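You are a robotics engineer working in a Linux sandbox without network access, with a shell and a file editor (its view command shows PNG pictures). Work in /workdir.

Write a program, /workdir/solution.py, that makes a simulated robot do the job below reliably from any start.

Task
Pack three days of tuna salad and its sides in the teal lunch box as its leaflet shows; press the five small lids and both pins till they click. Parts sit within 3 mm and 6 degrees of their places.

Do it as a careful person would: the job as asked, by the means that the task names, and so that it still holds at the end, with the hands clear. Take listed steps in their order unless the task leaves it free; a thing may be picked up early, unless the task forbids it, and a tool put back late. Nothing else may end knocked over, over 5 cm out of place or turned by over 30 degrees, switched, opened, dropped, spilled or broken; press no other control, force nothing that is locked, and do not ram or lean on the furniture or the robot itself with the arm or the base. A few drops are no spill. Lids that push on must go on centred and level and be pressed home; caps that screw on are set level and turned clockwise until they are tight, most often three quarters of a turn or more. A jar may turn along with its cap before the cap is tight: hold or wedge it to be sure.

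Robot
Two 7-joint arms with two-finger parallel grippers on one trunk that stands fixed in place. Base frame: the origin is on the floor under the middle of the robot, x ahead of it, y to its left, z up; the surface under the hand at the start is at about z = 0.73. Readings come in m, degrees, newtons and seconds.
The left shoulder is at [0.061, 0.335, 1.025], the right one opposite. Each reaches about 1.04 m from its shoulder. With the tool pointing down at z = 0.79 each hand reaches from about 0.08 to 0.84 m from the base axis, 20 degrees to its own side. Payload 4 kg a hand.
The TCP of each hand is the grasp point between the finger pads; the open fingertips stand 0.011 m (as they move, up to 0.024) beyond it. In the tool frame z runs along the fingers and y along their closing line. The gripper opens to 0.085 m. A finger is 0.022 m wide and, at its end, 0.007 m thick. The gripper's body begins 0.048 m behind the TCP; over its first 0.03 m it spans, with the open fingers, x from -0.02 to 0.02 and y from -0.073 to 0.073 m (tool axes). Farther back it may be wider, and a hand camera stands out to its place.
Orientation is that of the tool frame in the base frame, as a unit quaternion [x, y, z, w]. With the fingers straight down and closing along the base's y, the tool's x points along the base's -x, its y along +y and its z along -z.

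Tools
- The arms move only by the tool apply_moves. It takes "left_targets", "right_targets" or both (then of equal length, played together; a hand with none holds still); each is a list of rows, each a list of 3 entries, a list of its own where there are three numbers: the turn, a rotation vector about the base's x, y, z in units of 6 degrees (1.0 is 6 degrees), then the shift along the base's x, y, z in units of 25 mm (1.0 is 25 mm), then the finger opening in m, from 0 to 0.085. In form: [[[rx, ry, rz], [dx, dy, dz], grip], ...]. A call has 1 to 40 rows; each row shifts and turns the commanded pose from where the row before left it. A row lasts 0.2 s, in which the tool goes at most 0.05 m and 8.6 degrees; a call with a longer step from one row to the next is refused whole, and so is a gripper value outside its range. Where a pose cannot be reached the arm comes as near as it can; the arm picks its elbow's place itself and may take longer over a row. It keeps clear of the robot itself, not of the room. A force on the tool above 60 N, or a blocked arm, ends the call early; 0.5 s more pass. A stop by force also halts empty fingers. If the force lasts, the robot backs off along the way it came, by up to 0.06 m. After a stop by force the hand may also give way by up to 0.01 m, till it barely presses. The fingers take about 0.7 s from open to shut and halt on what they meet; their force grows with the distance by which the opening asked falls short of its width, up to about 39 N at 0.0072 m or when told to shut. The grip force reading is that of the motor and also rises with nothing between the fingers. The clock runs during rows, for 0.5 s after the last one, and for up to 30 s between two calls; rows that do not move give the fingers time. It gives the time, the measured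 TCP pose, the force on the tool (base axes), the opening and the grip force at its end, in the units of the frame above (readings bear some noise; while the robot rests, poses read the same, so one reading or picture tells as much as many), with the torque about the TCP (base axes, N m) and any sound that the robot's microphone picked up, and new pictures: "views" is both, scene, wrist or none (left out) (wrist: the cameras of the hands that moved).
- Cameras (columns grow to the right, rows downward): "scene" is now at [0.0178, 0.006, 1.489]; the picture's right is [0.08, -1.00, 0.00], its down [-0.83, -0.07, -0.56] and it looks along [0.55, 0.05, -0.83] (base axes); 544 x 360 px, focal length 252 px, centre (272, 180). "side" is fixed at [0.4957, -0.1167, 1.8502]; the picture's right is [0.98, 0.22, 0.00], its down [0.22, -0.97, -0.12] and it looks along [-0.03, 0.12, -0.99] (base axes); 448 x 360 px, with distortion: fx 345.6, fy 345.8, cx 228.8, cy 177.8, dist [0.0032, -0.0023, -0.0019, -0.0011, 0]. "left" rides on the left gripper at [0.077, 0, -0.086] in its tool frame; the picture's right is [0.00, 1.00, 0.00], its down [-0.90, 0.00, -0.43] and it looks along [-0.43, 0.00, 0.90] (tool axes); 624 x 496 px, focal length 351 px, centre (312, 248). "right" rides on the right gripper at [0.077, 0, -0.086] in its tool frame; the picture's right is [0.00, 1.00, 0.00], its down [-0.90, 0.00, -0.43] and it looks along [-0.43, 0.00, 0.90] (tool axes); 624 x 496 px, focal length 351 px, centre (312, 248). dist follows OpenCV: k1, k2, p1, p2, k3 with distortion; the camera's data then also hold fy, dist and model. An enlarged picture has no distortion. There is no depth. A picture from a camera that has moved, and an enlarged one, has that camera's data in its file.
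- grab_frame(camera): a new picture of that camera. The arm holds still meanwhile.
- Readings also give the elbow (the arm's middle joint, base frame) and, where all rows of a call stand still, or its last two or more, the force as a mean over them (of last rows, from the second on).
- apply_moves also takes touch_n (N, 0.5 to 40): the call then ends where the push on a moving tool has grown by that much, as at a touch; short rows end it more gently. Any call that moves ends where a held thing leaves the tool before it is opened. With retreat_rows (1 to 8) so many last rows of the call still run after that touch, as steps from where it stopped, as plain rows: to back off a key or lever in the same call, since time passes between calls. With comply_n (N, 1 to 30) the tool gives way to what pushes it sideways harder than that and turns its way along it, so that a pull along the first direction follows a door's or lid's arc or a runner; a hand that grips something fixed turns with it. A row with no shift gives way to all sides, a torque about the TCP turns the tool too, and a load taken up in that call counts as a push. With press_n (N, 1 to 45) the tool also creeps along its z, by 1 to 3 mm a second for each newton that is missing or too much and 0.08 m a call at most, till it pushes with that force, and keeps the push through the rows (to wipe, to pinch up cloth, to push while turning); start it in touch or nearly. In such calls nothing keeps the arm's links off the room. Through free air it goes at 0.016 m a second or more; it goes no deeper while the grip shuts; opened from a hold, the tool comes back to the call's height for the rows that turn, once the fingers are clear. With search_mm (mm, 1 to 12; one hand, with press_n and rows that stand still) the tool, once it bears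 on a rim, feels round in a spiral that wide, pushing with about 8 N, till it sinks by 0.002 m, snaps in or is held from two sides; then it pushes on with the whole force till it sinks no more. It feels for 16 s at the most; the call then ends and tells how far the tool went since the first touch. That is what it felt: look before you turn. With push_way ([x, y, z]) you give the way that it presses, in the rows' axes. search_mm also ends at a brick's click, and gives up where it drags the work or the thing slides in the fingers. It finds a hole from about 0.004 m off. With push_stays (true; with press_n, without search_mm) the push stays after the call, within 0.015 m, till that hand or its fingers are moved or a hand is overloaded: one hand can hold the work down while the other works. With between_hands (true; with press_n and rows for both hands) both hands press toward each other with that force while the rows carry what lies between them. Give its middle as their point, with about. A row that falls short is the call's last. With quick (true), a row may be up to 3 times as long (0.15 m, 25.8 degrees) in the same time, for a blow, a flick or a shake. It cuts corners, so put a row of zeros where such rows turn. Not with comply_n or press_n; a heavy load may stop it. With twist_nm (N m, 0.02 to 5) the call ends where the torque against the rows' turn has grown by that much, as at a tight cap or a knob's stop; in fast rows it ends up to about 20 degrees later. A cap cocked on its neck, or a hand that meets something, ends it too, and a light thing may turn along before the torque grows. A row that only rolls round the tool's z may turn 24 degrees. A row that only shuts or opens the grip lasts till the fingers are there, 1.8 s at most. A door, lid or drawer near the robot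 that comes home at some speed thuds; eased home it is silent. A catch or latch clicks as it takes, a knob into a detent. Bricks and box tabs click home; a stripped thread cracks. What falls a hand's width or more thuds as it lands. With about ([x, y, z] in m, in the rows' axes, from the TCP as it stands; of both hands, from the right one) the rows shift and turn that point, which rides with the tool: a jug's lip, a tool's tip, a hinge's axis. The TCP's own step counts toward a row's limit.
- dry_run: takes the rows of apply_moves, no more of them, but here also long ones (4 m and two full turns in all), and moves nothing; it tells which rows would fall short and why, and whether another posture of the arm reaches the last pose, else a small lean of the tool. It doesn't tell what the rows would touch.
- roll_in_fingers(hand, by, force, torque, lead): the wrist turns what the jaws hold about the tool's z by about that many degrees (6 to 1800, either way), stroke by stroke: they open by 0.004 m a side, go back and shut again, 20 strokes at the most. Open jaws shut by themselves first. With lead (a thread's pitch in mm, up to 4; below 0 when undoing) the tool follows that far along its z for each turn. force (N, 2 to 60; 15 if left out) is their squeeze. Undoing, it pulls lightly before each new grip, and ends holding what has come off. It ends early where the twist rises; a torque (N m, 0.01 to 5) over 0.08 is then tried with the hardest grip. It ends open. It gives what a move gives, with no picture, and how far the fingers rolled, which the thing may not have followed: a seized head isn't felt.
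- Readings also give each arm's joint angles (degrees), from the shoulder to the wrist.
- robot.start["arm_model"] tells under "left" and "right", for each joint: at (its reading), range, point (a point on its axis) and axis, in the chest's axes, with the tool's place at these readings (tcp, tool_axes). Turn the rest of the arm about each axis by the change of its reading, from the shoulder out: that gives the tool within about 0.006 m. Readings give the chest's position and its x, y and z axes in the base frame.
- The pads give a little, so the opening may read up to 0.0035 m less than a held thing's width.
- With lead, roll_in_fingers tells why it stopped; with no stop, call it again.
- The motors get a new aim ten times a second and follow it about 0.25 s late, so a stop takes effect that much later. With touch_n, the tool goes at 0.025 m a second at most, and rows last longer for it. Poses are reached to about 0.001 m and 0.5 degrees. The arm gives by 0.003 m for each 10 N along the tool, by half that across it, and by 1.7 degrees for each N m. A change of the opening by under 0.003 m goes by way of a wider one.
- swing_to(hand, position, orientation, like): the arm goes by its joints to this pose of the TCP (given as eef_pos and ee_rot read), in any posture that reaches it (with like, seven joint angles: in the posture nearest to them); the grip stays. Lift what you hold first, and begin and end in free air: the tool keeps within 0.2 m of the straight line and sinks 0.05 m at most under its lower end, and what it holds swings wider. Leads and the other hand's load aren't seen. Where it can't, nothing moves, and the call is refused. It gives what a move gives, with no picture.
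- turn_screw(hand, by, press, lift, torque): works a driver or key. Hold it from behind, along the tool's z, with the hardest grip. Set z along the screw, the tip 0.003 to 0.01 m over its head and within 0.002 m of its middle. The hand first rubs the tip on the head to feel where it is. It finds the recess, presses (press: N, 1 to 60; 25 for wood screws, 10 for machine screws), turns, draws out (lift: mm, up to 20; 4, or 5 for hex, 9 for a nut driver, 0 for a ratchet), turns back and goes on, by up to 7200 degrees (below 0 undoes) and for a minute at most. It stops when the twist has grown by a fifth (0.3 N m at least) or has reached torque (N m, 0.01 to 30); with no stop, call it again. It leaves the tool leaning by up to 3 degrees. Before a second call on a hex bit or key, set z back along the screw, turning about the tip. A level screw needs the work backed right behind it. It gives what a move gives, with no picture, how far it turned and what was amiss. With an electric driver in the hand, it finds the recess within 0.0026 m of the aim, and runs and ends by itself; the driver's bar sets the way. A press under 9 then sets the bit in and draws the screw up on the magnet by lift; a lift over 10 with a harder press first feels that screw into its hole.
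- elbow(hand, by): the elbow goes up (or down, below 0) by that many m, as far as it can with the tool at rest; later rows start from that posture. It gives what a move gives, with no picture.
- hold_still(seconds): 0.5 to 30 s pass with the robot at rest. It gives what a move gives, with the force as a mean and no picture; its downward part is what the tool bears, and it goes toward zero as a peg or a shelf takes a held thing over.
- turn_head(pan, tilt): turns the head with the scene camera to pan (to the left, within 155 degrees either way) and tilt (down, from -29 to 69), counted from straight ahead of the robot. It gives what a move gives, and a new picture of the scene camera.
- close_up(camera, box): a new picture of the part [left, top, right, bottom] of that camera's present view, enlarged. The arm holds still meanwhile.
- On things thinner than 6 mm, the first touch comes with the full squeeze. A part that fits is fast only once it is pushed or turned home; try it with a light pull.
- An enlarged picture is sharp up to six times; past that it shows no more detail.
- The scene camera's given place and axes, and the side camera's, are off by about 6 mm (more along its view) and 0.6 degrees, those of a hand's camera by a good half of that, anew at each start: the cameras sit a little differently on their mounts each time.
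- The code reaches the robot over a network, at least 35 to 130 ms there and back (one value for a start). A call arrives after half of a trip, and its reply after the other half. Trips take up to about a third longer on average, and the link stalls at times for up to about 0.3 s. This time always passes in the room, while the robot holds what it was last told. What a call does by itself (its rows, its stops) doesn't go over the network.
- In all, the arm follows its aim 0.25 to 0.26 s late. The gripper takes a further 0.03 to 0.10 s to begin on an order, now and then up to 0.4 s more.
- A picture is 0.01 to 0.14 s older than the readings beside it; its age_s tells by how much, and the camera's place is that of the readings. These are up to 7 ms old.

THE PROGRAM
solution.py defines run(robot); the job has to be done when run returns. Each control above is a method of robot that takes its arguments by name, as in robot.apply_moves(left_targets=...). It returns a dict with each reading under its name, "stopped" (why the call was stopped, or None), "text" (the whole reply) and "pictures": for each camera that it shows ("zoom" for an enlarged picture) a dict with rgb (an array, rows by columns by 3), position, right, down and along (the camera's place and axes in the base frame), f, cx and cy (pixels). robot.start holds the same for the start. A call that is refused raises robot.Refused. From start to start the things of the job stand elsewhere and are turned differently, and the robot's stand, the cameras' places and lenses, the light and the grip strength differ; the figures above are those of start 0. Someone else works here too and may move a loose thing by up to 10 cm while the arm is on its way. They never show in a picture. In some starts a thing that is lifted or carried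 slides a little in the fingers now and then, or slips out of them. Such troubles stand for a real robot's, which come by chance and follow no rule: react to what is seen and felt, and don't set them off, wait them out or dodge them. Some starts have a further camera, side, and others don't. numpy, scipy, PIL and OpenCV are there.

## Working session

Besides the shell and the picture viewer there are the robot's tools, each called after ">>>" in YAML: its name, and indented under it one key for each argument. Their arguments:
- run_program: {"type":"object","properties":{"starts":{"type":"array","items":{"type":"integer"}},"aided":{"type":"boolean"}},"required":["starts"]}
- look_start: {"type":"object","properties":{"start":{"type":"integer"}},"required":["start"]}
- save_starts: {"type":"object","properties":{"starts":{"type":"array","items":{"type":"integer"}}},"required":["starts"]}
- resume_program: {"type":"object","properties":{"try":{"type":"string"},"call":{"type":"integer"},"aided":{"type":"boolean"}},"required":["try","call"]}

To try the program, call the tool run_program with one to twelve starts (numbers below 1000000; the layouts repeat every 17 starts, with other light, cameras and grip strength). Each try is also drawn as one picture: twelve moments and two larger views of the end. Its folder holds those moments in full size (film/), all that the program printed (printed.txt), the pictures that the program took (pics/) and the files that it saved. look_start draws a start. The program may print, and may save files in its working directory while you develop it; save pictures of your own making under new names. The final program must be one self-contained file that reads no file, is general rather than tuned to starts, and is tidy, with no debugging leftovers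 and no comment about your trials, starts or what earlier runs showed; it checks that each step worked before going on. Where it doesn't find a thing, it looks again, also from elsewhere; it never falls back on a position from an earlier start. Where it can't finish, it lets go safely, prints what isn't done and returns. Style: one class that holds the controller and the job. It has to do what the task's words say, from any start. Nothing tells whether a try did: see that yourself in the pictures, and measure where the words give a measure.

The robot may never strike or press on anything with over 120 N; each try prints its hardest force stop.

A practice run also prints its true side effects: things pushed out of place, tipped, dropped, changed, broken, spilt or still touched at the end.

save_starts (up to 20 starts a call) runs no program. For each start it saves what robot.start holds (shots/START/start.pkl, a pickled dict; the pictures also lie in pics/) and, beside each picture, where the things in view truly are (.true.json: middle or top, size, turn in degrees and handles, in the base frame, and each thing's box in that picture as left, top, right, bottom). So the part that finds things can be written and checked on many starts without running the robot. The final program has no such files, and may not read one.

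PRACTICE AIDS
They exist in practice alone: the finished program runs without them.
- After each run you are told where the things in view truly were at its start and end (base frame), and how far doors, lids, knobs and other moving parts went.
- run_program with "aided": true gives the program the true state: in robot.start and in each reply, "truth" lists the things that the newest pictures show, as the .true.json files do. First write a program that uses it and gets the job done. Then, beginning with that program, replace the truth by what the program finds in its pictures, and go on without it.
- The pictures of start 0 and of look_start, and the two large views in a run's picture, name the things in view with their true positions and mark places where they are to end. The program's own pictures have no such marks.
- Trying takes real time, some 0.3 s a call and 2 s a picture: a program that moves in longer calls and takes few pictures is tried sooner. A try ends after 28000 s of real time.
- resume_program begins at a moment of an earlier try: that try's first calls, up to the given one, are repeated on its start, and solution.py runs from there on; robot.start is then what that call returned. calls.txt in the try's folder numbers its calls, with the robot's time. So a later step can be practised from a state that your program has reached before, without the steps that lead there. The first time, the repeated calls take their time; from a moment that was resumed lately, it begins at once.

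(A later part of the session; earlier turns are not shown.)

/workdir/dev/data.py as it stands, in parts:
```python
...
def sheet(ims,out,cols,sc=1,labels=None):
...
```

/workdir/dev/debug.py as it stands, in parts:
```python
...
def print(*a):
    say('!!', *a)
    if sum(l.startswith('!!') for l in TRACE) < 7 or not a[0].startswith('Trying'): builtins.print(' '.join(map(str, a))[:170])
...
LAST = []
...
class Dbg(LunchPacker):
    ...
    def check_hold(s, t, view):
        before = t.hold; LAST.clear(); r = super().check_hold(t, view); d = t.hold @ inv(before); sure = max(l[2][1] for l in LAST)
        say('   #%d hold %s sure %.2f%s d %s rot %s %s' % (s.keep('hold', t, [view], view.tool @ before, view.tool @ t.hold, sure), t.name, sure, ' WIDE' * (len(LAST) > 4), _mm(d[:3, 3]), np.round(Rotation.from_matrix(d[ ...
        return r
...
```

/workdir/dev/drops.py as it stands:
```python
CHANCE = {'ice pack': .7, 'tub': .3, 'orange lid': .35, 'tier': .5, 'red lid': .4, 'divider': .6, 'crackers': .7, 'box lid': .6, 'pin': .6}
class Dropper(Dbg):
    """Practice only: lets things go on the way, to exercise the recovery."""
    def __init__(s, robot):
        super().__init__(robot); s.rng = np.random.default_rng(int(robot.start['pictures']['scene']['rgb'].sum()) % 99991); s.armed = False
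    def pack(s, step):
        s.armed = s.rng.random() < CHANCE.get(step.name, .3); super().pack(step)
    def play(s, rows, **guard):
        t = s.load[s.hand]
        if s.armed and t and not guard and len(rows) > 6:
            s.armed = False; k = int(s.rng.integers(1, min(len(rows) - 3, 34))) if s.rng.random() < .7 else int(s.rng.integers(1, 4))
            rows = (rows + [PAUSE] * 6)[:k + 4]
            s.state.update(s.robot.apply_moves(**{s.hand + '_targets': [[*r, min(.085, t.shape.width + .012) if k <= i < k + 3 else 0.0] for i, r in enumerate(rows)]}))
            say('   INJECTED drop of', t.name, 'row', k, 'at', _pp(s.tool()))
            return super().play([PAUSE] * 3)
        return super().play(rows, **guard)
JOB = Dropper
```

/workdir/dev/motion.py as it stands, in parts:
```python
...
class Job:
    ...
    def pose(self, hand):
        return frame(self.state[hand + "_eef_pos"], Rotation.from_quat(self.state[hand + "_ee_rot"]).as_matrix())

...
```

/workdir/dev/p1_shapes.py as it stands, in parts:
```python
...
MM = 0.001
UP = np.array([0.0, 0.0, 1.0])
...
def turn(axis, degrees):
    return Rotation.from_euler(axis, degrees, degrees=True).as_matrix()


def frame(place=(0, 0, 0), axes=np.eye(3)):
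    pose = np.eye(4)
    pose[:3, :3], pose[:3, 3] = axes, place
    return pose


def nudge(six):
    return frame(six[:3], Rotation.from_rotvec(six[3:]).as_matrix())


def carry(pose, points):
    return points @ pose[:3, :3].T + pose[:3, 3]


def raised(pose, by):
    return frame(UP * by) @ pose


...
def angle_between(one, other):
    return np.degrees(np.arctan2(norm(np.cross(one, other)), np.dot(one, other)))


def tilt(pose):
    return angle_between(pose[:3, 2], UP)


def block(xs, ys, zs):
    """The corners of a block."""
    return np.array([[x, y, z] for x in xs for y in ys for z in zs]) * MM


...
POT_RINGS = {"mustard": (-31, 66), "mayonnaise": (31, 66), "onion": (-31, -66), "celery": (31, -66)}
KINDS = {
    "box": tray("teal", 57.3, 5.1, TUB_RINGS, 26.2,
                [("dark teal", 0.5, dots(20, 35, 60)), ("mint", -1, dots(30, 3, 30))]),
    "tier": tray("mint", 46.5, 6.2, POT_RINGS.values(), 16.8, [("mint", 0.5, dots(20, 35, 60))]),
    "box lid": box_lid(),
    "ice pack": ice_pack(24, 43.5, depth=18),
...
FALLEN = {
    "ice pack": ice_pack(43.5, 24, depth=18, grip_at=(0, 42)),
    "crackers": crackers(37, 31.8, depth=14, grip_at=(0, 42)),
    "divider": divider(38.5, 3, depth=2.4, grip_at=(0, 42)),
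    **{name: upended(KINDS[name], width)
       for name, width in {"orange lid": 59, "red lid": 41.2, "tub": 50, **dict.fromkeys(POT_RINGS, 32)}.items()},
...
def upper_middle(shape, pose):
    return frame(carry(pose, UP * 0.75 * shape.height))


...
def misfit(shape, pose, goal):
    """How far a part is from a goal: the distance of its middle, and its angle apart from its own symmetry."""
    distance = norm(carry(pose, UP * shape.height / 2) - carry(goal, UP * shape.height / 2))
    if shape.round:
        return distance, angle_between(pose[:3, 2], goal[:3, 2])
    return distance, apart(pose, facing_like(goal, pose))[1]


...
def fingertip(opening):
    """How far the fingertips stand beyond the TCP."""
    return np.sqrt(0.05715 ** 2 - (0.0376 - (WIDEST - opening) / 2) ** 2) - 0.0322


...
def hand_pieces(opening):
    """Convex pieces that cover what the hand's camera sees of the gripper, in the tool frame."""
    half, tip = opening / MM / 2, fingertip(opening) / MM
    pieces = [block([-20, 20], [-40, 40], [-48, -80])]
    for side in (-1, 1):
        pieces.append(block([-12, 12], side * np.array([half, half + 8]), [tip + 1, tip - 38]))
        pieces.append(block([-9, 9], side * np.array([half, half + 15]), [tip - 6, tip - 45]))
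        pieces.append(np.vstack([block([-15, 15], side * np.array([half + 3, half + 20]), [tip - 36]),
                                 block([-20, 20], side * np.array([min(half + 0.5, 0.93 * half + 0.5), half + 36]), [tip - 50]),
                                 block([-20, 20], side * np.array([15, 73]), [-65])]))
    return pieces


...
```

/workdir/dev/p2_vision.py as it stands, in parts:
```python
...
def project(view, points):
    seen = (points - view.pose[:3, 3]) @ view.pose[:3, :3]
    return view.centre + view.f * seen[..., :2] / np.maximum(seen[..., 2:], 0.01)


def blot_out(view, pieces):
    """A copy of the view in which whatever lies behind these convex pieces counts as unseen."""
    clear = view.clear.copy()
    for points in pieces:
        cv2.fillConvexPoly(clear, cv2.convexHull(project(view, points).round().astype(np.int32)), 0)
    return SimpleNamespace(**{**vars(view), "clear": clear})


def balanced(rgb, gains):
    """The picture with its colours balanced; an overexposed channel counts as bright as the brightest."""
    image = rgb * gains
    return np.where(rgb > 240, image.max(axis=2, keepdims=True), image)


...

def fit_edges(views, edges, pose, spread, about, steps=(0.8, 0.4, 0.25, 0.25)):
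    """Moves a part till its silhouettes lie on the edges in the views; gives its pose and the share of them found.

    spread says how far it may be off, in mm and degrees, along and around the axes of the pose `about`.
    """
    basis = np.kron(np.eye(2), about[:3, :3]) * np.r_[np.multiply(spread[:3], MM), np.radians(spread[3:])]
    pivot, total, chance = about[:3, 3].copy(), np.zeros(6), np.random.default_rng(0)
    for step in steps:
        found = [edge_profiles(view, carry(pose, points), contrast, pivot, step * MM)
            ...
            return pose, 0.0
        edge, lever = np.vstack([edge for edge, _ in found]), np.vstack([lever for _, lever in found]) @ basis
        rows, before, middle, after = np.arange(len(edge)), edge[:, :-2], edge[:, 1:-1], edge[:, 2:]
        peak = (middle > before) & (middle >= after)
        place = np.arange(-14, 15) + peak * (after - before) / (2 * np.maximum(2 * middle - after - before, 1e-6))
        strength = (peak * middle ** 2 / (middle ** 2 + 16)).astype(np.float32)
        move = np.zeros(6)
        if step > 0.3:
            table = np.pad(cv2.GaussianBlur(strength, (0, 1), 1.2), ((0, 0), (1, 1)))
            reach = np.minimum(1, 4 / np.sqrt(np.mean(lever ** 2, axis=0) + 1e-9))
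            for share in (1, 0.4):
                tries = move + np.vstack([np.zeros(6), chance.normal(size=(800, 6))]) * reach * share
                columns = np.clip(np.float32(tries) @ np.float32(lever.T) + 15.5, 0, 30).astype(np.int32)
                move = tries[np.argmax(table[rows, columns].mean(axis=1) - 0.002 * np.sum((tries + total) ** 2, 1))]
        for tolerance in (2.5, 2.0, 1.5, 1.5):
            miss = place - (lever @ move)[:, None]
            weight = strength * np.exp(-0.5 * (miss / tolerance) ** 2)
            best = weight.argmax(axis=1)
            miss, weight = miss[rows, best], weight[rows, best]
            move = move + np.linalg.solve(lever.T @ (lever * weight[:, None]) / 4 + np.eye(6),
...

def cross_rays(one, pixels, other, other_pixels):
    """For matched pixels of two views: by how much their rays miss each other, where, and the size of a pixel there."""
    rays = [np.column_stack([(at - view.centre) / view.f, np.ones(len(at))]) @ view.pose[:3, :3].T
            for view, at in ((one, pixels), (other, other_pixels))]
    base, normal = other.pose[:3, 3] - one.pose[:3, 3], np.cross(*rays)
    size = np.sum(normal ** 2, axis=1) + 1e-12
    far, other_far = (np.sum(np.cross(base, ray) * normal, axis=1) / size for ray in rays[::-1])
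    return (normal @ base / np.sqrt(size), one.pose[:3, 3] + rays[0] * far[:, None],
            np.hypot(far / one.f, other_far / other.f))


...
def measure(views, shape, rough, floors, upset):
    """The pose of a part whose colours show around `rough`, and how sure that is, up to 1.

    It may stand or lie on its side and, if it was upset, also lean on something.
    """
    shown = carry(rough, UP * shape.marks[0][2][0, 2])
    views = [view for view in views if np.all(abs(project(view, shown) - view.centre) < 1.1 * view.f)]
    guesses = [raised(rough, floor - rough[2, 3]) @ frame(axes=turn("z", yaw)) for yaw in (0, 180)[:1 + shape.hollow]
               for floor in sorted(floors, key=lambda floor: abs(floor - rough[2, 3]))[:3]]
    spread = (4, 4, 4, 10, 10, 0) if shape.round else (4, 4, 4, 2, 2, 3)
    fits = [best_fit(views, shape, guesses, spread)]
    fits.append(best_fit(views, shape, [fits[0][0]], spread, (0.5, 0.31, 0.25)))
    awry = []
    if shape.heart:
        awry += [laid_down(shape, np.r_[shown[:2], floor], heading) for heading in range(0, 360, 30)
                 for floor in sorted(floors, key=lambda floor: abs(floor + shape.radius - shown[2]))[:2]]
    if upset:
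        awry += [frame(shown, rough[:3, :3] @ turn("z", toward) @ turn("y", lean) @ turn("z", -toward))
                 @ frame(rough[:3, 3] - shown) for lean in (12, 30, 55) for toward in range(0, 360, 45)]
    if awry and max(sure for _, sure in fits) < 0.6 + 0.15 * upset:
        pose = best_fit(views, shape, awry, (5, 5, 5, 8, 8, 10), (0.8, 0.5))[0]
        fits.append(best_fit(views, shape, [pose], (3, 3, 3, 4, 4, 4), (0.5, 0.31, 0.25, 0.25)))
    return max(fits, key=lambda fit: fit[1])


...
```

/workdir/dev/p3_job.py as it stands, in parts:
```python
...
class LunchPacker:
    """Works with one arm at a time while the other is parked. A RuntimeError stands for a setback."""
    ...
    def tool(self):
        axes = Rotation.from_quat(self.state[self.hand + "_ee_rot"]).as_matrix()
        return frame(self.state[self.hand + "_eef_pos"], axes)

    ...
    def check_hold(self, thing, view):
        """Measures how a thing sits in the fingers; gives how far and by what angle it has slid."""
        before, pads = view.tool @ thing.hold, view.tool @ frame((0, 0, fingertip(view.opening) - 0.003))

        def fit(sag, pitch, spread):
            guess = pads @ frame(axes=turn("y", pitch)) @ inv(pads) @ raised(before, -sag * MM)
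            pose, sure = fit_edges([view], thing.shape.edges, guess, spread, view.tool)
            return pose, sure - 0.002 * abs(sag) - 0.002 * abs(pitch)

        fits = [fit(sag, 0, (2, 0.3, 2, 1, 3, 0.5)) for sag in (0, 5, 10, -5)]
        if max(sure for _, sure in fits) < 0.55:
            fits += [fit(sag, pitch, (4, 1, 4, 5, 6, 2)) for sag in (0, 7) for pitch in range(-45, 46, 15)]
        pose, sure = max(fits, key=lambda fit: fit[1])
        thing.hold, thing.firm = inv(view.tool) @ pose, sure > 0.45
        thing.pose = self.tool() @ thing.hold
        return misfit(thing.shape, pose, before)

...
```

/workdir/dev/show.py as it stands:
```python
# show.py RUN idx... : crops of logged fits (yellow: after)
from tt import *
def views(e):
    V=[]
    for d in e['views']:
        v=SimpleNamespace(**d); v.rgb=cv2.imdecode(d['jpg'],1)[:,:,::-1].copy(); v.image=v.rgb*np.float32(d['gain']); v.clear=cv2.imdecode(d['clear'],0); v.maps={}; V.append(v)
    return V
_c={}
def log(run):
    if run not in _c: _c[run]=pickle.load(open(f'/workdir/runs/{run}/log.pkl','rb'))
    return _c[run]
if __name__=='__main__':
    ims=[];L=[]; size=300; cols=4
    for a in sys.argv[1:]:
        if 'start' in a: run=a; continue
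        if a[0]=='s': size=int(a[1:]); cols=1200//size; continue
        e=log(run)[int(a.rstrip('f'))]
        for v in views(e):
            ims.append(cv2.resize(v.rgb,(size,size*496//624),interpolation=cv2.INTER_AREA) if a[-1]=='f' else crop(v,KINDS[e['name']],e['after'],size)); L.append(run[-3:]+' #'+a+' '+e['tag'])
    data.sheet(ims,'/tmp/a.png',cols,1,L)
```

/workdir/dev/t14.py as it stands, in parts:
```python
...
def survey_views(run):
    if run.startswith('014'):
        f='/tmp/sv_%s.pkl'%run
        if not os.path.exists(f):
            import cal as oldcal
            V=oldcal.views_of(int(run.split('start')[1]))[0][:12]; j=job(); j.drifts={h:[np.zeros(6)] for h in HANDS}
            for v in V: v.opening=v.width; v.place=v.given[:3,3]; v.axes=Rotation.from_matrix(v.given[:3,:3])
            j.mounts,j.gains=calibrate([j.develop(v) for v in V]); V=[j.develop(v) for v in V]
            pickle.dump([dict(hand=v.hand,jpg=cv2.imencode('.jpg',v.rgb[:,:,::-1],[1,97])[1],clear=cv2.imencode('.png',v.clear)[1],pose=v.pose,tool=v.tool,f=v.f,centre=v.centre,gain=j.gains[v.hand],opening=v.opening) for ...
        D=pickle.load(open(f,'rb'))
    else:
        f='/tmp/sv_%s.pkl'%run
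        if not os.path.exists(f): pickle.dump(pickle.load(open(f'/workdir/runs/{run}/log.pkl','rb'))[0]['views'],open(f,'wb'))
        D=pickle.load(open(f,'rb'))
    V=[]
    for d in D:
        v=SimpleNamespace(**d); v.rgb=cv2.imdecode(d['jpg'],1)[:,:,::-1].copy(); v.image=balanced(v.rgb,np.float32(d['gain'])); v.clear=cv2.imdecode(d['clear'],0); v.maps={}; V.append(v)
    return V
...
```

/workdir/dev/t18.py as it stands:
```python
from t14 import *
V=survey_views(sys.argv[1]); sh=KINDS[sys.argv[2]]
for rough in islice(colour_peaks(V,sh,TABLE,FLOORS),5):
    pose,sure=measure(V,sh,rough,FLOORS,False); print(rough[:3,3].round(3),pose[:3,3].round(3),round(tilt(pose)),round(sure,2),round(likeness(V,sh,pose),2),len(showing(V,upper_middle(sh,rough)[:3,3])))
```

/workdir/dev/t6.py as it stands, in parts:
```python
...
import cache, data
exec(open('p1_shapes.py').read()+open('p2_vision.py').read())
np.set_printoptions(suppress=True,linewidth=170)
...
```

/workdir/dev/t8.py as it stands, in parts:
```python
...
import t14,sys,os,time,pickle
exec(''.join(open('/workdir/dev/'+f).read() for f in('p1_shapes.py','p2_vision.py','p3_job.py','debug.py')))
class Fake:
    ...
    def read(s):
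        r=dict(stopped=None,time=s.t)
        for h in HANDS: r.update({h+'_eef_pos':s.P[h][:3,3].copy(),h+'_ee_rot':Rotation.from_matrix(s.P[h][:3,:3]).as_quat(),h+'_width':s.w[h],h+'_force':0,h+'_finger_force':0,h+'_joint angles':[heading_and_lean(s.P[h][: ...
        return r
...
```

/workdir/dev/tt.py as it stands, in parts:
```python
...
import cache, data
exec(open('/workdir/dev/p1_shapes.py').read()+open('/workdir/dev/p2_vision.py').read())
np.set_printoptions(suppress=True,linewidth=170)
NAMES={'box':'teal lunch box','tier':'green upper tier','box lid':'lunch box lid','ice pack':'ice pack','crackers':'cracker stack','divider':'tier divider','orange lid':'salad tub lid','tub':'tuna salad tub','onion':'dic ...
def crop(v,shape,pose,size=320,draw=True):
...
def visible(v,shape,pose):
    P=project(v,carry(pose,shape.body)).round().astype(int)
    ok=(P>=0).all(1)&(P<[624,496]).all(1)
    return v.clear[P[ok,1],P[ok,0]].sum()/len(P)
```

```bash
cd /workdir/dev; python3 - <<'EOF'
def sub(s, a, b):
    assert s.count(a) == 1, (s.count(a), a)
    return s.replace(a, b)
s=open('p2_vision.py').read()
s=sub(s,"    awry = []\n","    awry = [frame((x, y, 0)) @ rough for x, y in product((-0.003, 0.003), repeat=2)]\n")
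s=sub(s,"    if awry and max(","    if max(")
open('p2_vision.py','w').write(s)
s=open('show.py').read()
s=s.replace("KINDS[e['name']]","(FALLEN if e.get('fallen') else KINDS)[e['name']]").replace("v.image=v.rgb*np.float32(d['gain'])","v.image=balanced(v.rgb,np.float32(d['gain']))")
open('show.py','w').write(s)
EOF
cat > t19.py <<'EOF'
# divider hold + refit benchmark on logs of run 018
from show import *
exec(open('/workdir/dev/p3_job.py').read())
j=LunchPacker(SimpleNamespace(start={})); 
for r in ('018_start1','018_start2','018_start4','018_start8','018_start9','018_start13'):
    L=log(r); n=0
    for i,e in enumerate(L):
        if e.get('name')=='divider' and e['tag']=='hold' and L[i-1].get('name')=='divider' and L[i-1]['tag']=='refit' and n<2:
            n+=1; v=views(e)[0]; v.clear=np.ones_like(v.clear); v=blot_out(v,[carry(v.tool,p) for p in hand_pieces(v.opening)])
            T=[np.array(q['centre']) for q in e['truth'] if q['name']=='tier divider']; out=''
            for off in (0,-7):
                t=SimpleNamespace(shape=KINDS['divider'],hold=inv(v.tool)@raised(e['before'],-off*MM)); j.tool=lambda:v.tool
                j.check_hold(t,v); c=carry(t.pose,UP*t.shape.height/2)
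                out+=' | err %s tilt %.1f'%((min((c-q for q in T),key=norm)*1000).round(1),tilt(t.pose))
            print(r,i,'w %.4f'%v.opening,out)
    if r=='018_start13': cv2.imwrite('/tmp/a.png',(v.rgb*(0.4+0.6*v.clear[:,:,None]))[:,:,::-1].astype(np.uint8))
EOF
export OMP_NUM_THREADS=1; python3 t18.py 018_start13 crackers | head -1; python3 t19.py
```

```text
[0.384 0.196 0.742] [0.383 0.196 0.742] 2 0.44 0.88 5
018_start1 73 w 0.0030  | err [-0.6 -0.6 -0.6] tilt 0.5 | err [-0.4 -0.6 -0.1] tilt 0.8
018_start1 78 w 0.0028  | err [1.1 0.5 0. ] tilt 0.3 | err [0.9 0.5 1.7] tilt 0.3
018_start2 77 w 0.0027  | err [ 0.9  0.4 -5.9] tilt 0.6 | err [ 0.5  0.4 -4.2] tilt 0.2
018_start2 89 w 0.0027  | err [-1.  -0.1  0.1] tilt 0.5 | err [-0.9 -0.1  1.9] tilt 0.4
018_start4 78 w 0.0031  | err [-0.3  0.8 -0.7] tilt 0.7 | err [-0.9  0.8  0.9] tilt 0.5
018_start4 85 w 0.0029  | err [-0.1  0.5 -0.5] tilt 0.3 | err [ 0.3  0.5 -3.2] tilt 0.9
018_start8 91 w 0.0030  | err [-0.3 -0.3 -2. ] tilt 1.7 | err [-1.1 -0.4 -0. ] tilt 0.5
018_start8 98 w 0.0027  | err [-0.1  0.1  1.2] tilt 0.1 | err [-0.1  0.2  2.9] tilt 0.3
018_start9 80 w 0.0028  | err [-0.2  0.3 -0.6] tilt 0.1 | err [-0.5  0.2  1. ] tilt 0.4
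018_start9 85 w 0.0027  | err [ 0.4 -0.2  0.4] tilt 4.8 | err [ 1.4 -0.4 -0.4] tilt 1.2
018_start13 76 w 0.0027  | err [-1.4  0.3 -5.5] tilt 0.5 | err [ 1.6 -0.1 -3.5] tilt 0.6
018_start13 204 w 0.0026  | err [-15.7  -0.3   5.5] tilt 2.2 | err [-15.6  -0.2   3. ] tilt 1.7
```

```bash
cd /workdir/dev; cat > t20.py <<'EOF'
from show import *
e=log('018_start13')[0]; V=views(e); sh=KINDS['crackers']; pose=dict(e['after'])['crackers']; print(pose[:3,3])
ims=[crop(v,sh,pose,300) for v in V if visible(v,sh,pose)>0.5][:4]
print(fit_edges(V,sh.edges,pose,(1,1,1,1,1,1),upper_middle(sh,pose),(0.25,0.25))[1])
for r,i in (('018_start13',76),('018_start2',77),('018_start9',85),('018_start8',91)):
    e=log(r)[i]; v=views(e)[0]; v.clear=np.ones_like(v.clear); v=blot_out(v,[carry(v.tool,p) for p in hand_pieces(v.opening)])
    im=(v.rgb*(0.5+0.5*v.clear[:,:,None])).astype(np.uint8)
    for y in (-66.6,66.6):
        pts=project(v,carry(e['before'],block([-1.5,1.5],[y],[38.5,0]))); c=pts[0].astype(int)
        M=np.array([[5,0,150-5*c[0]],[0,5,150-5*c[1]]],float); o=cv2.warpAffine(im,M,(300,300),flags=cv2.INTER_CUBIC)
        for p in pts*5+M[:,2]: cv2.circle(o,tuple(p.astype(int).tolist()),2,(255,0,0),-1)
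        ims.append(o)
data.sheet(ims,'/tmp/a.png',4,1,['']*len(ims))
EOF
python3 t20.py
```

```text
[0.38200441 0.1928596  0.742     ]
0.822899973800782
```

View /tmp/a.png

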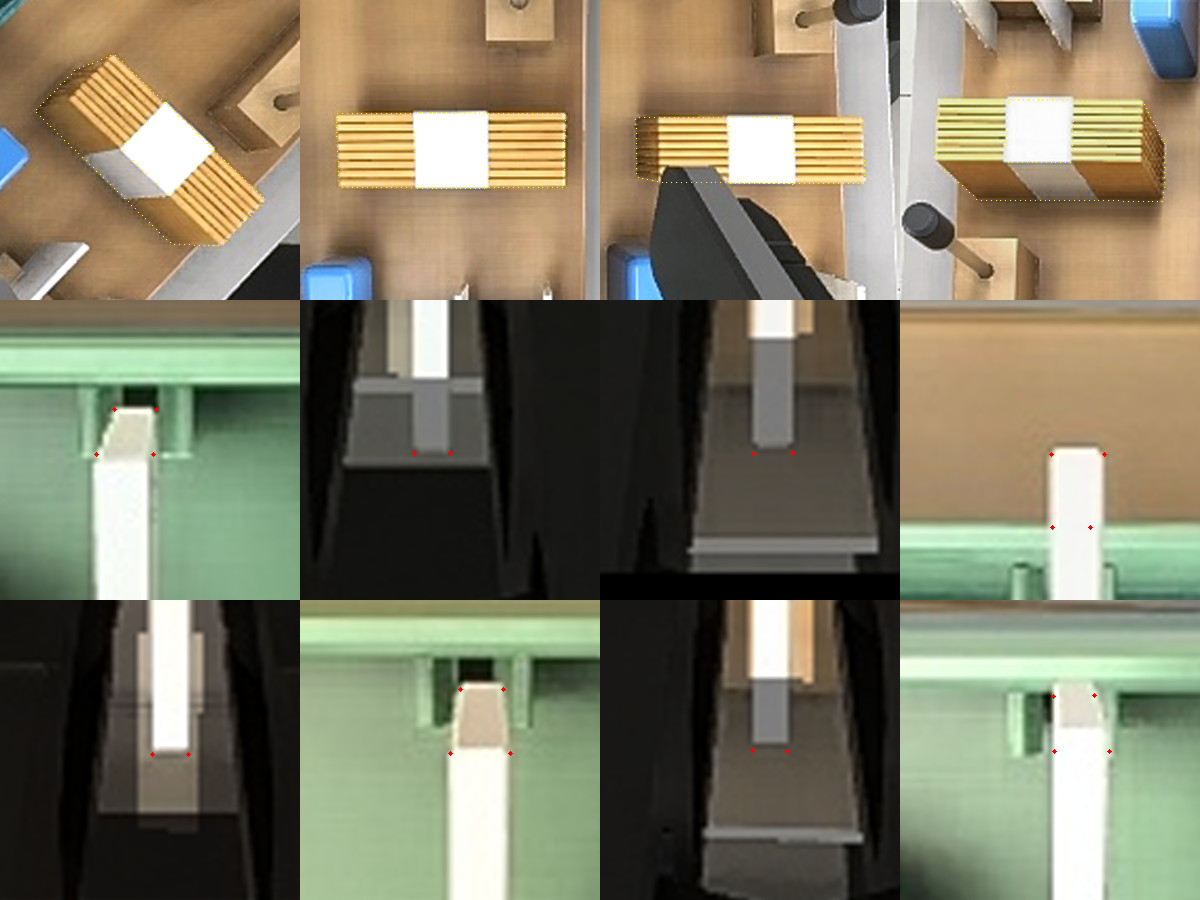

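```bash
cd /workdir/dev; sed -i 's/pieces = \[block(\[-20, 20\], \[-40, 40\], \[-48, -80\])\]/pieces = [block([-20, 20], [-40, 40], [-51, -80])]/' p1_shapes.py; export OMP_NUM_THREADS=1; python3 t19.py | head -11
cat > t21.py <<'EOF'
# convergence benchmark of fit_edges from perturbed poses (survey views)
from show import *
import tt
src=open('/workdir/dev/p2_vision.py').read(); a=src.index('def fit_edges'); b=src.index('def cross_rays'); base=src[a:b]
VAR={'now':[],
 'blur2':[("cv2.GaussianBlur(strength, (0, 1), 1.2)","cv2.GaussianBlur(strength, (0, 1), 2.0)")],
 'anneal':[("""            table = np.pad(cv2.GaussianBlur(strength, (0, 1), 1.2), ((0, 0), (1, 1)))
""",""),("""            for share in (1, 0.4):
""","""            for share in (1, 0.6, 0.3):
                table = np.pad(cv2.GaussianBlur(strength, (0, 1), 3 * share) * 2.5 * share, ((0, 0), (1, 1)))
""")],
 'sparse':[("chance.normal(size=(800, 6))","chance.normal(size=(800, 6)) * (chance.random((800, 6)) < 0.45)"),("(1, 0.4)","(1, 1, 0.4)")],
 'sparse4':[("chance.normal(size=(800, 6))","chance.normal(size=(400, 6)) * (chance.random((400, 6)) < 0.4)"),("(1, 0.4)","(1, 1, 0.7, 0.4)")],
}
def one(name):
    code=base
    for x,y in VAR[name]: assert x in code; code=code.replace(x,y)
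    G=dict(vars(tt)); exec(code,G); fit=G['fit_edges']; rng=np.random.default_rng(0); res={}; t=time.process_time()
    for r in ('018_start13','018_start4'):
        e=log(r)[0]; V0=views(e)
        for nm,pose in dict(e['after']).items():
            if nm in('mustard','celery'): continue
            sh=KINDS[nm]; V=[v for v in V0 if np.all(abs(project(v,pose[:3,3])-v.centre)<1.1*v.f)]
            for k in range(8):
                d=rng.normal(size=6)*np.r_[.003,.003,.002,np.radians([5,5,0] if sh.round else [1,1,3])]; m=upper_middle(sh,pose)
                p=m@nudge(d)@inv(m)@pose
                q,s=fit(V,sh.edges,p,(4,4,4,10,10,0) if sh.round else (4,4,4,2,2,3),upper_middle(sh,p))
                res.setdefault(nm,[]).append(misfit(sh,q,pose)[0]<0.0017)
    return '%s %.0fs %.2f %s'%(name,time.process_time()-t,np.mean(list(res.values())),{k:int(sum(v)) for k,v in res.items()})
from multiprocessing import Pool
cv2.setNumThreads(1)
for s in Pool(2).imap(one,sys.argv[1:] or VAR): print(s,flush=True)
EOF
python3 t21.py
```

```text
018_start1 73 w 0.0030  | err [-0.6 -0.6 -0.6] tilt 0.5 | err [-0.4 -0.6 -0.1] tilt 0.8
018_start1 78 w 0.0028  | err [1.1 0.5 0. ] tilt 0.3 | err [0.9 0.5 1.8] tilt 0.3
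018_start2 77 w 0.0027  | err [ 0.   0.5 -1.6] tilt 0.6 | err [-0.3  0.4  0.3] tilt 0.8
018_start2 89 w 0.0027  | err [-1.  -0.1  0.1] tilt 0.5 | err [-0.9 -0.1  1.9] tilt 0.4
018_start4 78 w 0.0031  | err [-0.3  0.8 -0.7] tilt 0.7 | err [-0.9  0.8  0.9] tilt 0.5
018_start4 85 w 0.0029  | err [-0.1  0.5 -0.5] tilt 0.3 | err [-0.4  0.5  1.2] tilt 0.2
018_start8 91 w 0.0030  | err [-1.2 -0.4 -1.3] tilt 0.4 | err [-1.1 -0.4 -0. ] tilt 0.5
018_start8 98 w 0.0027  | err [-0.1  0.1 -2.9] tilt 1.1 | err [-0.1  0.2  2.9] tilt 0.3
018_start9 80 w 0.0028  | err [-0.8  0.2  3.5] tilt 0.8 | err [-1.1  0.3  5.5] tilt 1.6
018_start9 85 w 0.0027  | err [ 0.4 -0.2  0.4] tilt 4.8 | err [ 1.4 -0.4 -0.4] tilt 1.2
018_start13 76 w 0.0027  | err [-0.1 -0.2 -0.7] tilt 3.5 | err [-0.9 -0.1  0.4] tilt 0.2
now 75s 0.95 {'box': 16, 'tier': 16, 'box lid': 16, 'ice pack': 16, 'crackers': 16, 'divider': 8, 'pin': 16, 'orange lid': 16, 'red lid': 15, 'tub': 16, 'onion': 16, 'mayonnaise': 16}
blur2 74s 0.95 {'box': 16, 'tier': 16, 'box lid': 16, 'ice pack': 16, 'crackers': 16, 'divider': 8, 'pin': 15, 'orange lid': 16, 'red lid': 15, 'tub': 16, 'onion': 16, 'mayonnaise': 16}
anneal 80s 0.95 {'box': 16, 'tier': 16, 'box lid': 16, 'ice pack': 16, 'crackers': 16, 'divider': 8, 'pin': 16, 'orange lid': 16, 'red lid': 15, 'tub': 16, 'onion': 16, 'mayonnaise': 16}
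sparse 79s 0.96 {'box': 16, 'tier': 16, 'box lid': 16, 'ice pack': 16, 'crackers': 16, 'divider': 8, 'pin': 16, 'orange lid': 16, 'red lid': 16, 'tub': 16, 'onion': 16, 'mayonnaise': 16}
sparse4 70s 0.93 {'box': 16, 'tier': 16, 'box lid': 16, 'ice pack': 16, 'crackers': 16, 'divider': 8, 'pin': 12, 'orange lid': 16, 'red lid': 15, 'tub': 16, 'onion': 16, 'mayonnaise': 16}
```

```bash
cd /workdir/dev; cat > t22.py <<'EOF'
# hold benchmark: first hold after each pick
from show import *
import glob,os
cv2.setNumThreads(1)
E=[]
for r in sorted(glob.glob('/workdir/runs/018_start*')):
    r=os.path.basename(r); L=log(r)
    for i,e in enumerate(L):
        if e['tag']=='hold' and L[i-1].get('name')==e['name'] and L[i-1]['tag']=='refit' and not (r[-2:] in('t8','13') and i>92):
            T=[np.array(q['centre']) for q in e['truth'] if q['name']==NAMES.get(e['name'])]
            c=carry(e['before'],UP*KINDS[e['name']].height/2)
            if T and min(norm(c-q) for q in T)<0.02: E.append((r,i,e,min(T,key=lambda q:norm(c-q))))
print(len(E))
def run(k):
    r,i,e,T=E[k]; sh=KINDS[e['name']]; v=views(e)[0]; v.clear=np.ones_like(v.clear); v=blot_out(v,[carry(v.tool,p) for p in hand_pieces(v.opening)])
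    edges=sh.edges+(sh.edges[2:]*2 if e['name']=='divider' else [])
    out=[]
    for off in (0,7):
        before=raised(e['before'],off*MM); pads=v.tool@frame((0,0,fingertip(v.opening)-.003))
        def fit(sag,spread,steps=(0.8,0.4,0.25,0.25)):
            p,s=fit_edges([v],edges,raised(before,-sag*MM),spread,v.tool,steps); return p,s-0.002*abs(sag)
        wide=[fit(s,(2,.3,2,1,3,.5)) for s in (0,5,10,-5)]
        nar=[fit(s,(.7,.3,1 if s==0 else 2,.7,.7,.5),(0.4,0.25,0.25)) for s in (0,5,10,-5)]
        mx=lambda f:max(f,key=lambda q:q[1])[0]
        P=[before,mx(wide),mx(nar),mx(nar+[(p,s-.04) for p,s in wide]),mx(nar+[(p,s-.04) for p,s in wide[:1]])]
        out.append([np.r_[(carry(p,UP*sh.height/2)-T)*1000,angle_between(p[:3,2],before[:3,2])] for p in P])
    return out
from multiprocessing import Pool
R=np.array(Pool(2).map(run,range(len(E)))); names=np.array([e['name'] if e['name'] not in POT_RINGS else 'pot' for _,_,e,_ in E])
for n in sorted(set(names)):
    X=R[names==n]; print(n,len(X))
    for o in (0,1): print('   ',' | '.join('xy %.1f/%.1f z %.1f/%.1f a %.1f'%(np.sqrt((X[:,o,j,:2]**2).sum(1).mean()),norm(X[:,o,j,:2],axis=1).max(),np.sqrt((X[:,o,j,2]**2).mean()),abs(X[:,o,j,2]).max(),X[:,o,j,3].max()) for j in range(5)))
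EOF
export OMP_NUM_THREADS=1; time python3 t22.py; sed -i 's/print(rough\[:3,3\].round(3),/print(round(np.degrees(np.arctan2(rough[1,0],rough[0,0]))),rough[:3,3].round(3),/' t18.py; python3 t18.py 018_start13 crackers | head -1
```

```text
96
box lid 4
    xy 0.7/0.8 z 0.3/0.4 a 0.0 | xy 0.3/0.4 z 0.3/0.4 a 0.4 | xy 0.3/0.5 z 0.2/0.5 a 0.4 | xy 0.3/0.5 z 0.2/0.5 a 0.4 | xy 0.3/0.5 z 0.2/0.5 a 0.4
    xy 0.7/0.8 z 6.7/6.8 a 0.0 | xy 0.3/0.4 z 0.3/0.4 a 0.4 | xy 0.4/0.5 z 0.2/0.5 a 0.4 | xy 0.4/0.5 z 0.2/0.5 a 0.4 | xy 0.4/0.5 z 0.2/0.5 a 0.4
crackers 4
    xy 0.6/1.1 z 0.4/0.5 a 0.0 | xy 0.5/0.8 z 0.5/0.7 a 0.9 | xy 0.5/0.8 z 0.4/0.7 a 0.8 | xy 0.5/0.8 z 0.4/0.7 a 0.8 | xy 0.5/0.8 z 0.4/0.7 a 0.8
    xy 0.6/1.1 z 6.7/7.0 a 0.0 | xy 0.5/0.8 z 0.4/0.6 a 0.9 | xy 0.5/0.8 z 0.4/0.6 a 0.8 | xy 0.5/0.8 z 0.4/0.6 a 0.8 | xy 0.5/0.8 z 0.4/0.6 a 0.8
divider 13
    xy 1.1/2.3 z 1.2/3.7 a 0.0 | xy 1.0/2.1 z 2.1/4.0 a 4.1 | xy 0.8/1.3 z 2.1/5.3 a 0.9 | xy 0.8/1.3 z 2.3/5.3 a 4.1 | xy 0.8/1.3 z 2.3/5.3 a 4.1
    xy 1.1/2.3 z 6.4/7.4 a 0.0 | xy 1.0/1.8 z 1.9/5.3 a 4.2 | xy 0.9/1.4 z 2.8/6.3 a 0.8 | xy 0.9/1.4 z 2.8/6.3 a 0.8 | xy 0.9/1.4 z 2.8/6.3 a 0.8
ice pack 6
    xy 0.7/1.0 z 2.7/6.4 a 0.0 | xy 0.5/0.8 z 0.8/1.4 a 1.6 | xy 0.5/0.8 z 0.6/1.1 a 1.0 | xy 0.5/0.8 z 0.6/1.1 a 1.0 | xy 0.5/0.8 z 0.6/1.1 a 1.0
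    xy 0.7/1.0 z 8.3/13.4 a 0.0 | xy 0.5/0.8 z 0.7/1.3 a 1.5 | xy 0.5/0.8 z 0.7/1.2 a 1.2 | xy 0.5/0.8 z 0.7/1.2 a 1.2 | xy 0.5/0.8 z 0.7/1.2 a 1.2
orange lid 13
    xy 0.7/1.6 z 0.4/0.7 a 0.0 | xy 0.6/1.2 z 0.8/1.5 a 1.7 | xy 0.5/1.1 z 0.6/1.4 a 0.9 | xy 0.5/1.1 z 0.6/1.4 a 0.9 | xy 0.5/1.1 z 0.6/1.4 a 0.9
    xy 0.7/1.6 z 6.9/7.6 a 0.0 | xy 0.7/1.5 z 1.0/1.9 a 2.0 | xy 0.6/1.2 z 0.6/1.2 a 1.0 | xy 0.6/1.2 z 0.6/1.2 a 1.0 | xy 0.6/1.2 z 0.6/1.2 a 1.0
pot 28
    xy 0.6/1.1 z 0.6/1.4 a 0.0 | xy 0.7/2.1 z 0.6/1.5 a 3.2 | xy 0.6/0.9 z 0.5/1.1 a 0.7 | xy 0.6/0.9 z 0.5/1.1 a 2.0 | xy 0.6/0.9 z 0.5/1.1 a 2.0
    xy 0.6/1.1 z 7.4/8.4 a 0.0 | xy 0.6/1.5 z 0.6/1.3 a 2.5 | xy 0.6/0.9 z 0.6/1.4 a 0.7 | xy 0.6/0.9 z 0.6/1.4 a 2.3 | xy 0.6/0.9 z 0.6/1.4 a 3.4
tier 6
    xy 0.9/1.4 z 0.6/0.9 a 0.0 | xy 0.5/0.6 z 1.6/3.0 a 2.5 | xy 0.4/0.6 z 0.7/1.5 a 1.1 | xy 0.5/0.6 z 0.4/0.7 a 1.3 | xy 0.5/0.6 z 0.4/0.7 a 1.3
    xy 0.9/1.4 z 7.3/7.9 a 0.0 | xy 0.5/0.7 z 1.9/3.3 a 2.8 | xy 0.5/0.7 z 0.4/0.6 a 1.0 | xy 0.5/0.7 z 0.4/0.6 a 1.0 | xy 0.5/0.7 z 0.4/0.6 a 1.0
tub 22
    xy 0.6/1.3 z 0.4/0.7 a 0.0 | xy 0.5/0.8 z 0.4/0.7 a 3.1 | xy 0.5/0.9 z 0.3/0.7 a 0.9 | xy 0.5/0.9 z 0.3/0.7 a 0.9 | xy 0.5/0.9 z 0.3/0.7 a 0.9
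    xy 0.6/1.3 z 7.0/7.6 a 0.0 | xy 0.5/0.8 z 0.4/0.7 a 2.8 | xy 0.5/0.9 z 0.3/0.7 a 0.9 | xy 0.5/0.9 z 0.3/0.7 a 0.9 | xy 0.5/0.9 z 0.3/0.7 a 0.9
60 [0.384 0.196 0.742] [0.383 0.196 0.742] 2 0.44 0.88 5
real	0m28.076s
user	0m50.015s
sys	0m0.992s
```

```bash
cd /workdir/dev; python3 - <<'EOF'
def sub(s, a, b):
    assert s.count(a) == 1, (s.count(a), a)
    return s.replace(a, b)
def between(s, a, b, new):
    i=s.index(a); j=s.index(b,i); return s[:i]+new+s[j:]
s=open('p2_vision.py').read()
s=sub(s,"    awry = [frame((x, y, 0)) @ rough for x, y in product((-0.003, 0.003), repeat=2)]\n",
"    awry = [rough @ frame(axes=turn(\"z\", yaw)) for yaw in range(0, 180, 180 if shape.round or shape.large else 15)]\n")
open('p2_vision.py','w').write(s)
s=open('p3_job.py').read()
s=between(s,'        def fit(sag, pitch, spread):','        pose, sure = max(fits','''        def fit(sag, pitch, spread, doubt):
            guess = pads @ frame(axes=turn("y", pitch)) @ inv(pads) @ raised(before, -sag * MM)
            pose, sure = fit_edges([view], thing.shape.edges, guess, spread, view.tool)
            return pose, sure - doubt - 0.002 * (abs(sag) + abs(pitch))

        fits = [fit(sag, 0, (0.7, 0.3, 2 if sag else 1, 0.7, 0.7, 0.5), 0) for sag in (0, 5, 10, -5)]
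        fits += [fit(sag, 0, (2, 0.3, 2, 1, 3, 0.5), 0.04) for sag in (0, 7)]
        if max(sure for _, sure in fits) < 0.55:
            fits += [fit(sag, pitch, (4, 1, 4, 5, 6, 2), 0.04) for sag in (0, 7) for pitch in range(-45, 46, 15)]
''')
open('p3_job.py','w').write(s)
s=open('debug.py').read()
s=sub(s,"(len(LAST) > 4)","(len(LAST) > 6)")
open('debug.py','w').write(s)
EOF
grep -n "def check_hold" -A22 p3_job.py; ./mk.sh debug.py drops.py; export OMP_NUM_THREADS=1; python3 t18.py 018_start13 crackers | head -1; cat t8.py
```

```text
280:    def check_hold(self, thing, view):
281-        """Measures how a thing sits in the fingers; gives how far and by what angle it has slid."""
282-        before, pads = view.tool @ thing.hold, view.tool @ frame((0, 0, fingertip(view.opening) - 0.003))
283-
284-        def fit(sag, pitch, spread, doubt):
285-            guess = pads @ frame(axes=turn("y", pitch)) @ inv(pads) @ raised(before, -sag * MM)
286-            pose, sure = fit_edges([view], thing.shape.edges, guess, spread, view.tool)
287-            return pose, sure - doubt - 0.002 * (abs(sag) + abs(pitch))
288-
289-        fits = [fit(sag, 0, (0.7, 0.3, 2 if sag else 1, 0.7, 0.7, 0.5), 0) for sag in (0, 5, 10, -5)]
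290-        fits += [fit(sag, 0, (2, 0.3, 2, 1, 3, 0.5), 0.04) for sag in (0, 7)]
291-        if max(sure for _, sure in fits) < 0.55:
292-            fits += [fit(sag, pitch, (4, 1, 4, 5, 6, 2), 0.04) for sag in (0, 7) for pitch in range(-45, 46, 15)]
293-        pose, sure = max(fits, key=lambda fit: fit[1])
294-        thing.hold, thing.firm = inv(view.tool) @ pose, sure > 0.45
295-        thing.pose = self.tool() @ thing.hold
296-        return misfit(thing.shape, pose, before)
297-
298-    # ---- planning
299-
300-    def bodies(self, but):
301-        return np.vstack([np.zeros((0, 3)), *(solid(thing) for thing in self.things if thing.known and thing is not but)])
302-
60 [0.384 0.196 0.742] [0.382 0.193 0.742] 1 0.82 0.87 5
# offline: real survey pictures, ideal robot, mocked near vision.  t8.py RUN...
import t14,sys,os,time,pickle
exec(''.join(open('/workdir/dev/'+f).read() for f in('p1_shapes.py','p2_vision.py','p3_job.py','debug.py')))
class Fake:
    class Refused(Exception): pass
    def __init__(s):
        s.P={'left':frame((0.53,0.12,1.02),tool_axes(180)),'right':frame((0.5,-0.35,1.04),tool_axes(-180))}; s.w=dict.fromkeys(HANDS,0.085); s.t=0; s.job=None; s.cur=None; s.worst=0
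        s.start=dict(s.read(),arm_model={h:dict(axis=[[0,0,1]]*7) for h in HANDS})
    def read(s):
        r=dict(stopped=None,time=s.t)
        for h in HANDS: r.update({h+'_eef_pos':s.P[h][:3,3].copy(),h+'_ee_rot':Rotation.from_matrix(s.P[h][:3,:3]).as_quat(),h+'_width':s.w[h],h+'_force':0,h+'_finger_force':0,h+'_joint angles':[heading_and_lean(s.P[h][:3,:3])[0]]*7})
        return r
    def apply_moves(s,touch_n=None,**k):
        (key,rows),=k.items(); h=key[:-8]; s.t+=0.6
        for r,d,g in rows:
            assert norm(r)*6<8.6 and norm(d)*0.025<0.05 and 0<=g<=0.085
            s.P[h]=frame(s.P[h][:3,3]+np.multiply(d,0.025),Rotation.from_rotvec(np.multiply(r,6),degrees=True).as_matrix()@s.P[h][:3,:3]); s.t+=max(0.2,norm(d) if touch_n else 0)
            s.w[h]=max(g,s.cur.shape.width if s.cur else 0); span=norm(s.P[h][:3,3]-WRIST*s.P[h][:3,2]-SHOULDERS[h]); s.worst=max(s.worst,span)
            if span>0.726: say('!! SPAN',span,_pp(s.P[h]))
        return s.read()
class Off(Dbg):
    def survey(s,hands,shift=(0,0)): return t14.survey_views(s.n)
    def develop(s,v): return v
    def keep(s,*a): return 0
    def map_table(s):
        global calibrate
        f='/tmp/map%s.pkl'%s.n; calibrate=lambda V:(s.mounts,s.gains)
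        if not os.path.exists(f):
            super().map_table()
            pickle.dump(([t.pose for t in s.things],s.board,s.clutter,s.floors),open(f,'wb'))
        P,s.board,s.clutter,s.floors=pickle.load(open(f,'rb'))
        for t,p in zip(s.things,P): t.pose,t.known=p,True
    def look(s): s.nview+=1; return None
    def refit(s,t,v): return 0
    def check_hold(s,t,v): return 0,0
    def grip(s,o): LunchPacker.grip(s,o)
    def pick(s,t,g): s.robot._r.cur=t; super().pick(t,g); 
    def opening_at(s,t,tool): r=super().opening_at(t,tool); TRACE[-1]+=' o%.0f'%((r-t.shape.width)*1000); return r
    def route(s,goal):
        r=LunchPacker.route(s,goal)
        if s.load[s.hand]: TRACE[-1]+=' z%.2f'%max(p[2,3] for p in r)
        return r
    def lower(s,t,goal,entry): s.move(goal@inv(t.hold),touch_n=4); t.clicked=t.shape.clicks; return True
    def set_down(s,t,goal): s.hover(t,goal,0.025); s.move(goal@inv(t.hold)); s.release(t)
    def pack(s,step): LunchPacker.pack(s,step)
def one(n):
    TRACE.clear(); r=Fake(); j=Off(r); j.n=n; j.run(); return '===== %s t=%.0f views %d calls %d span %.3f\n'%(n,j.state['time'],j.nview,j.robot.n,r.worst)+'\n'.join(TRACE)
if __name__=='__main__':
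    from multiprocessing import Pool
    cv2.setNumThreads(1)
    for s in Pool(2).imap(one,[r for r in t14.RUNS if any(a in r+'$' for a in sys.argv[1:])]): builtins.print(s,flush=True)
```

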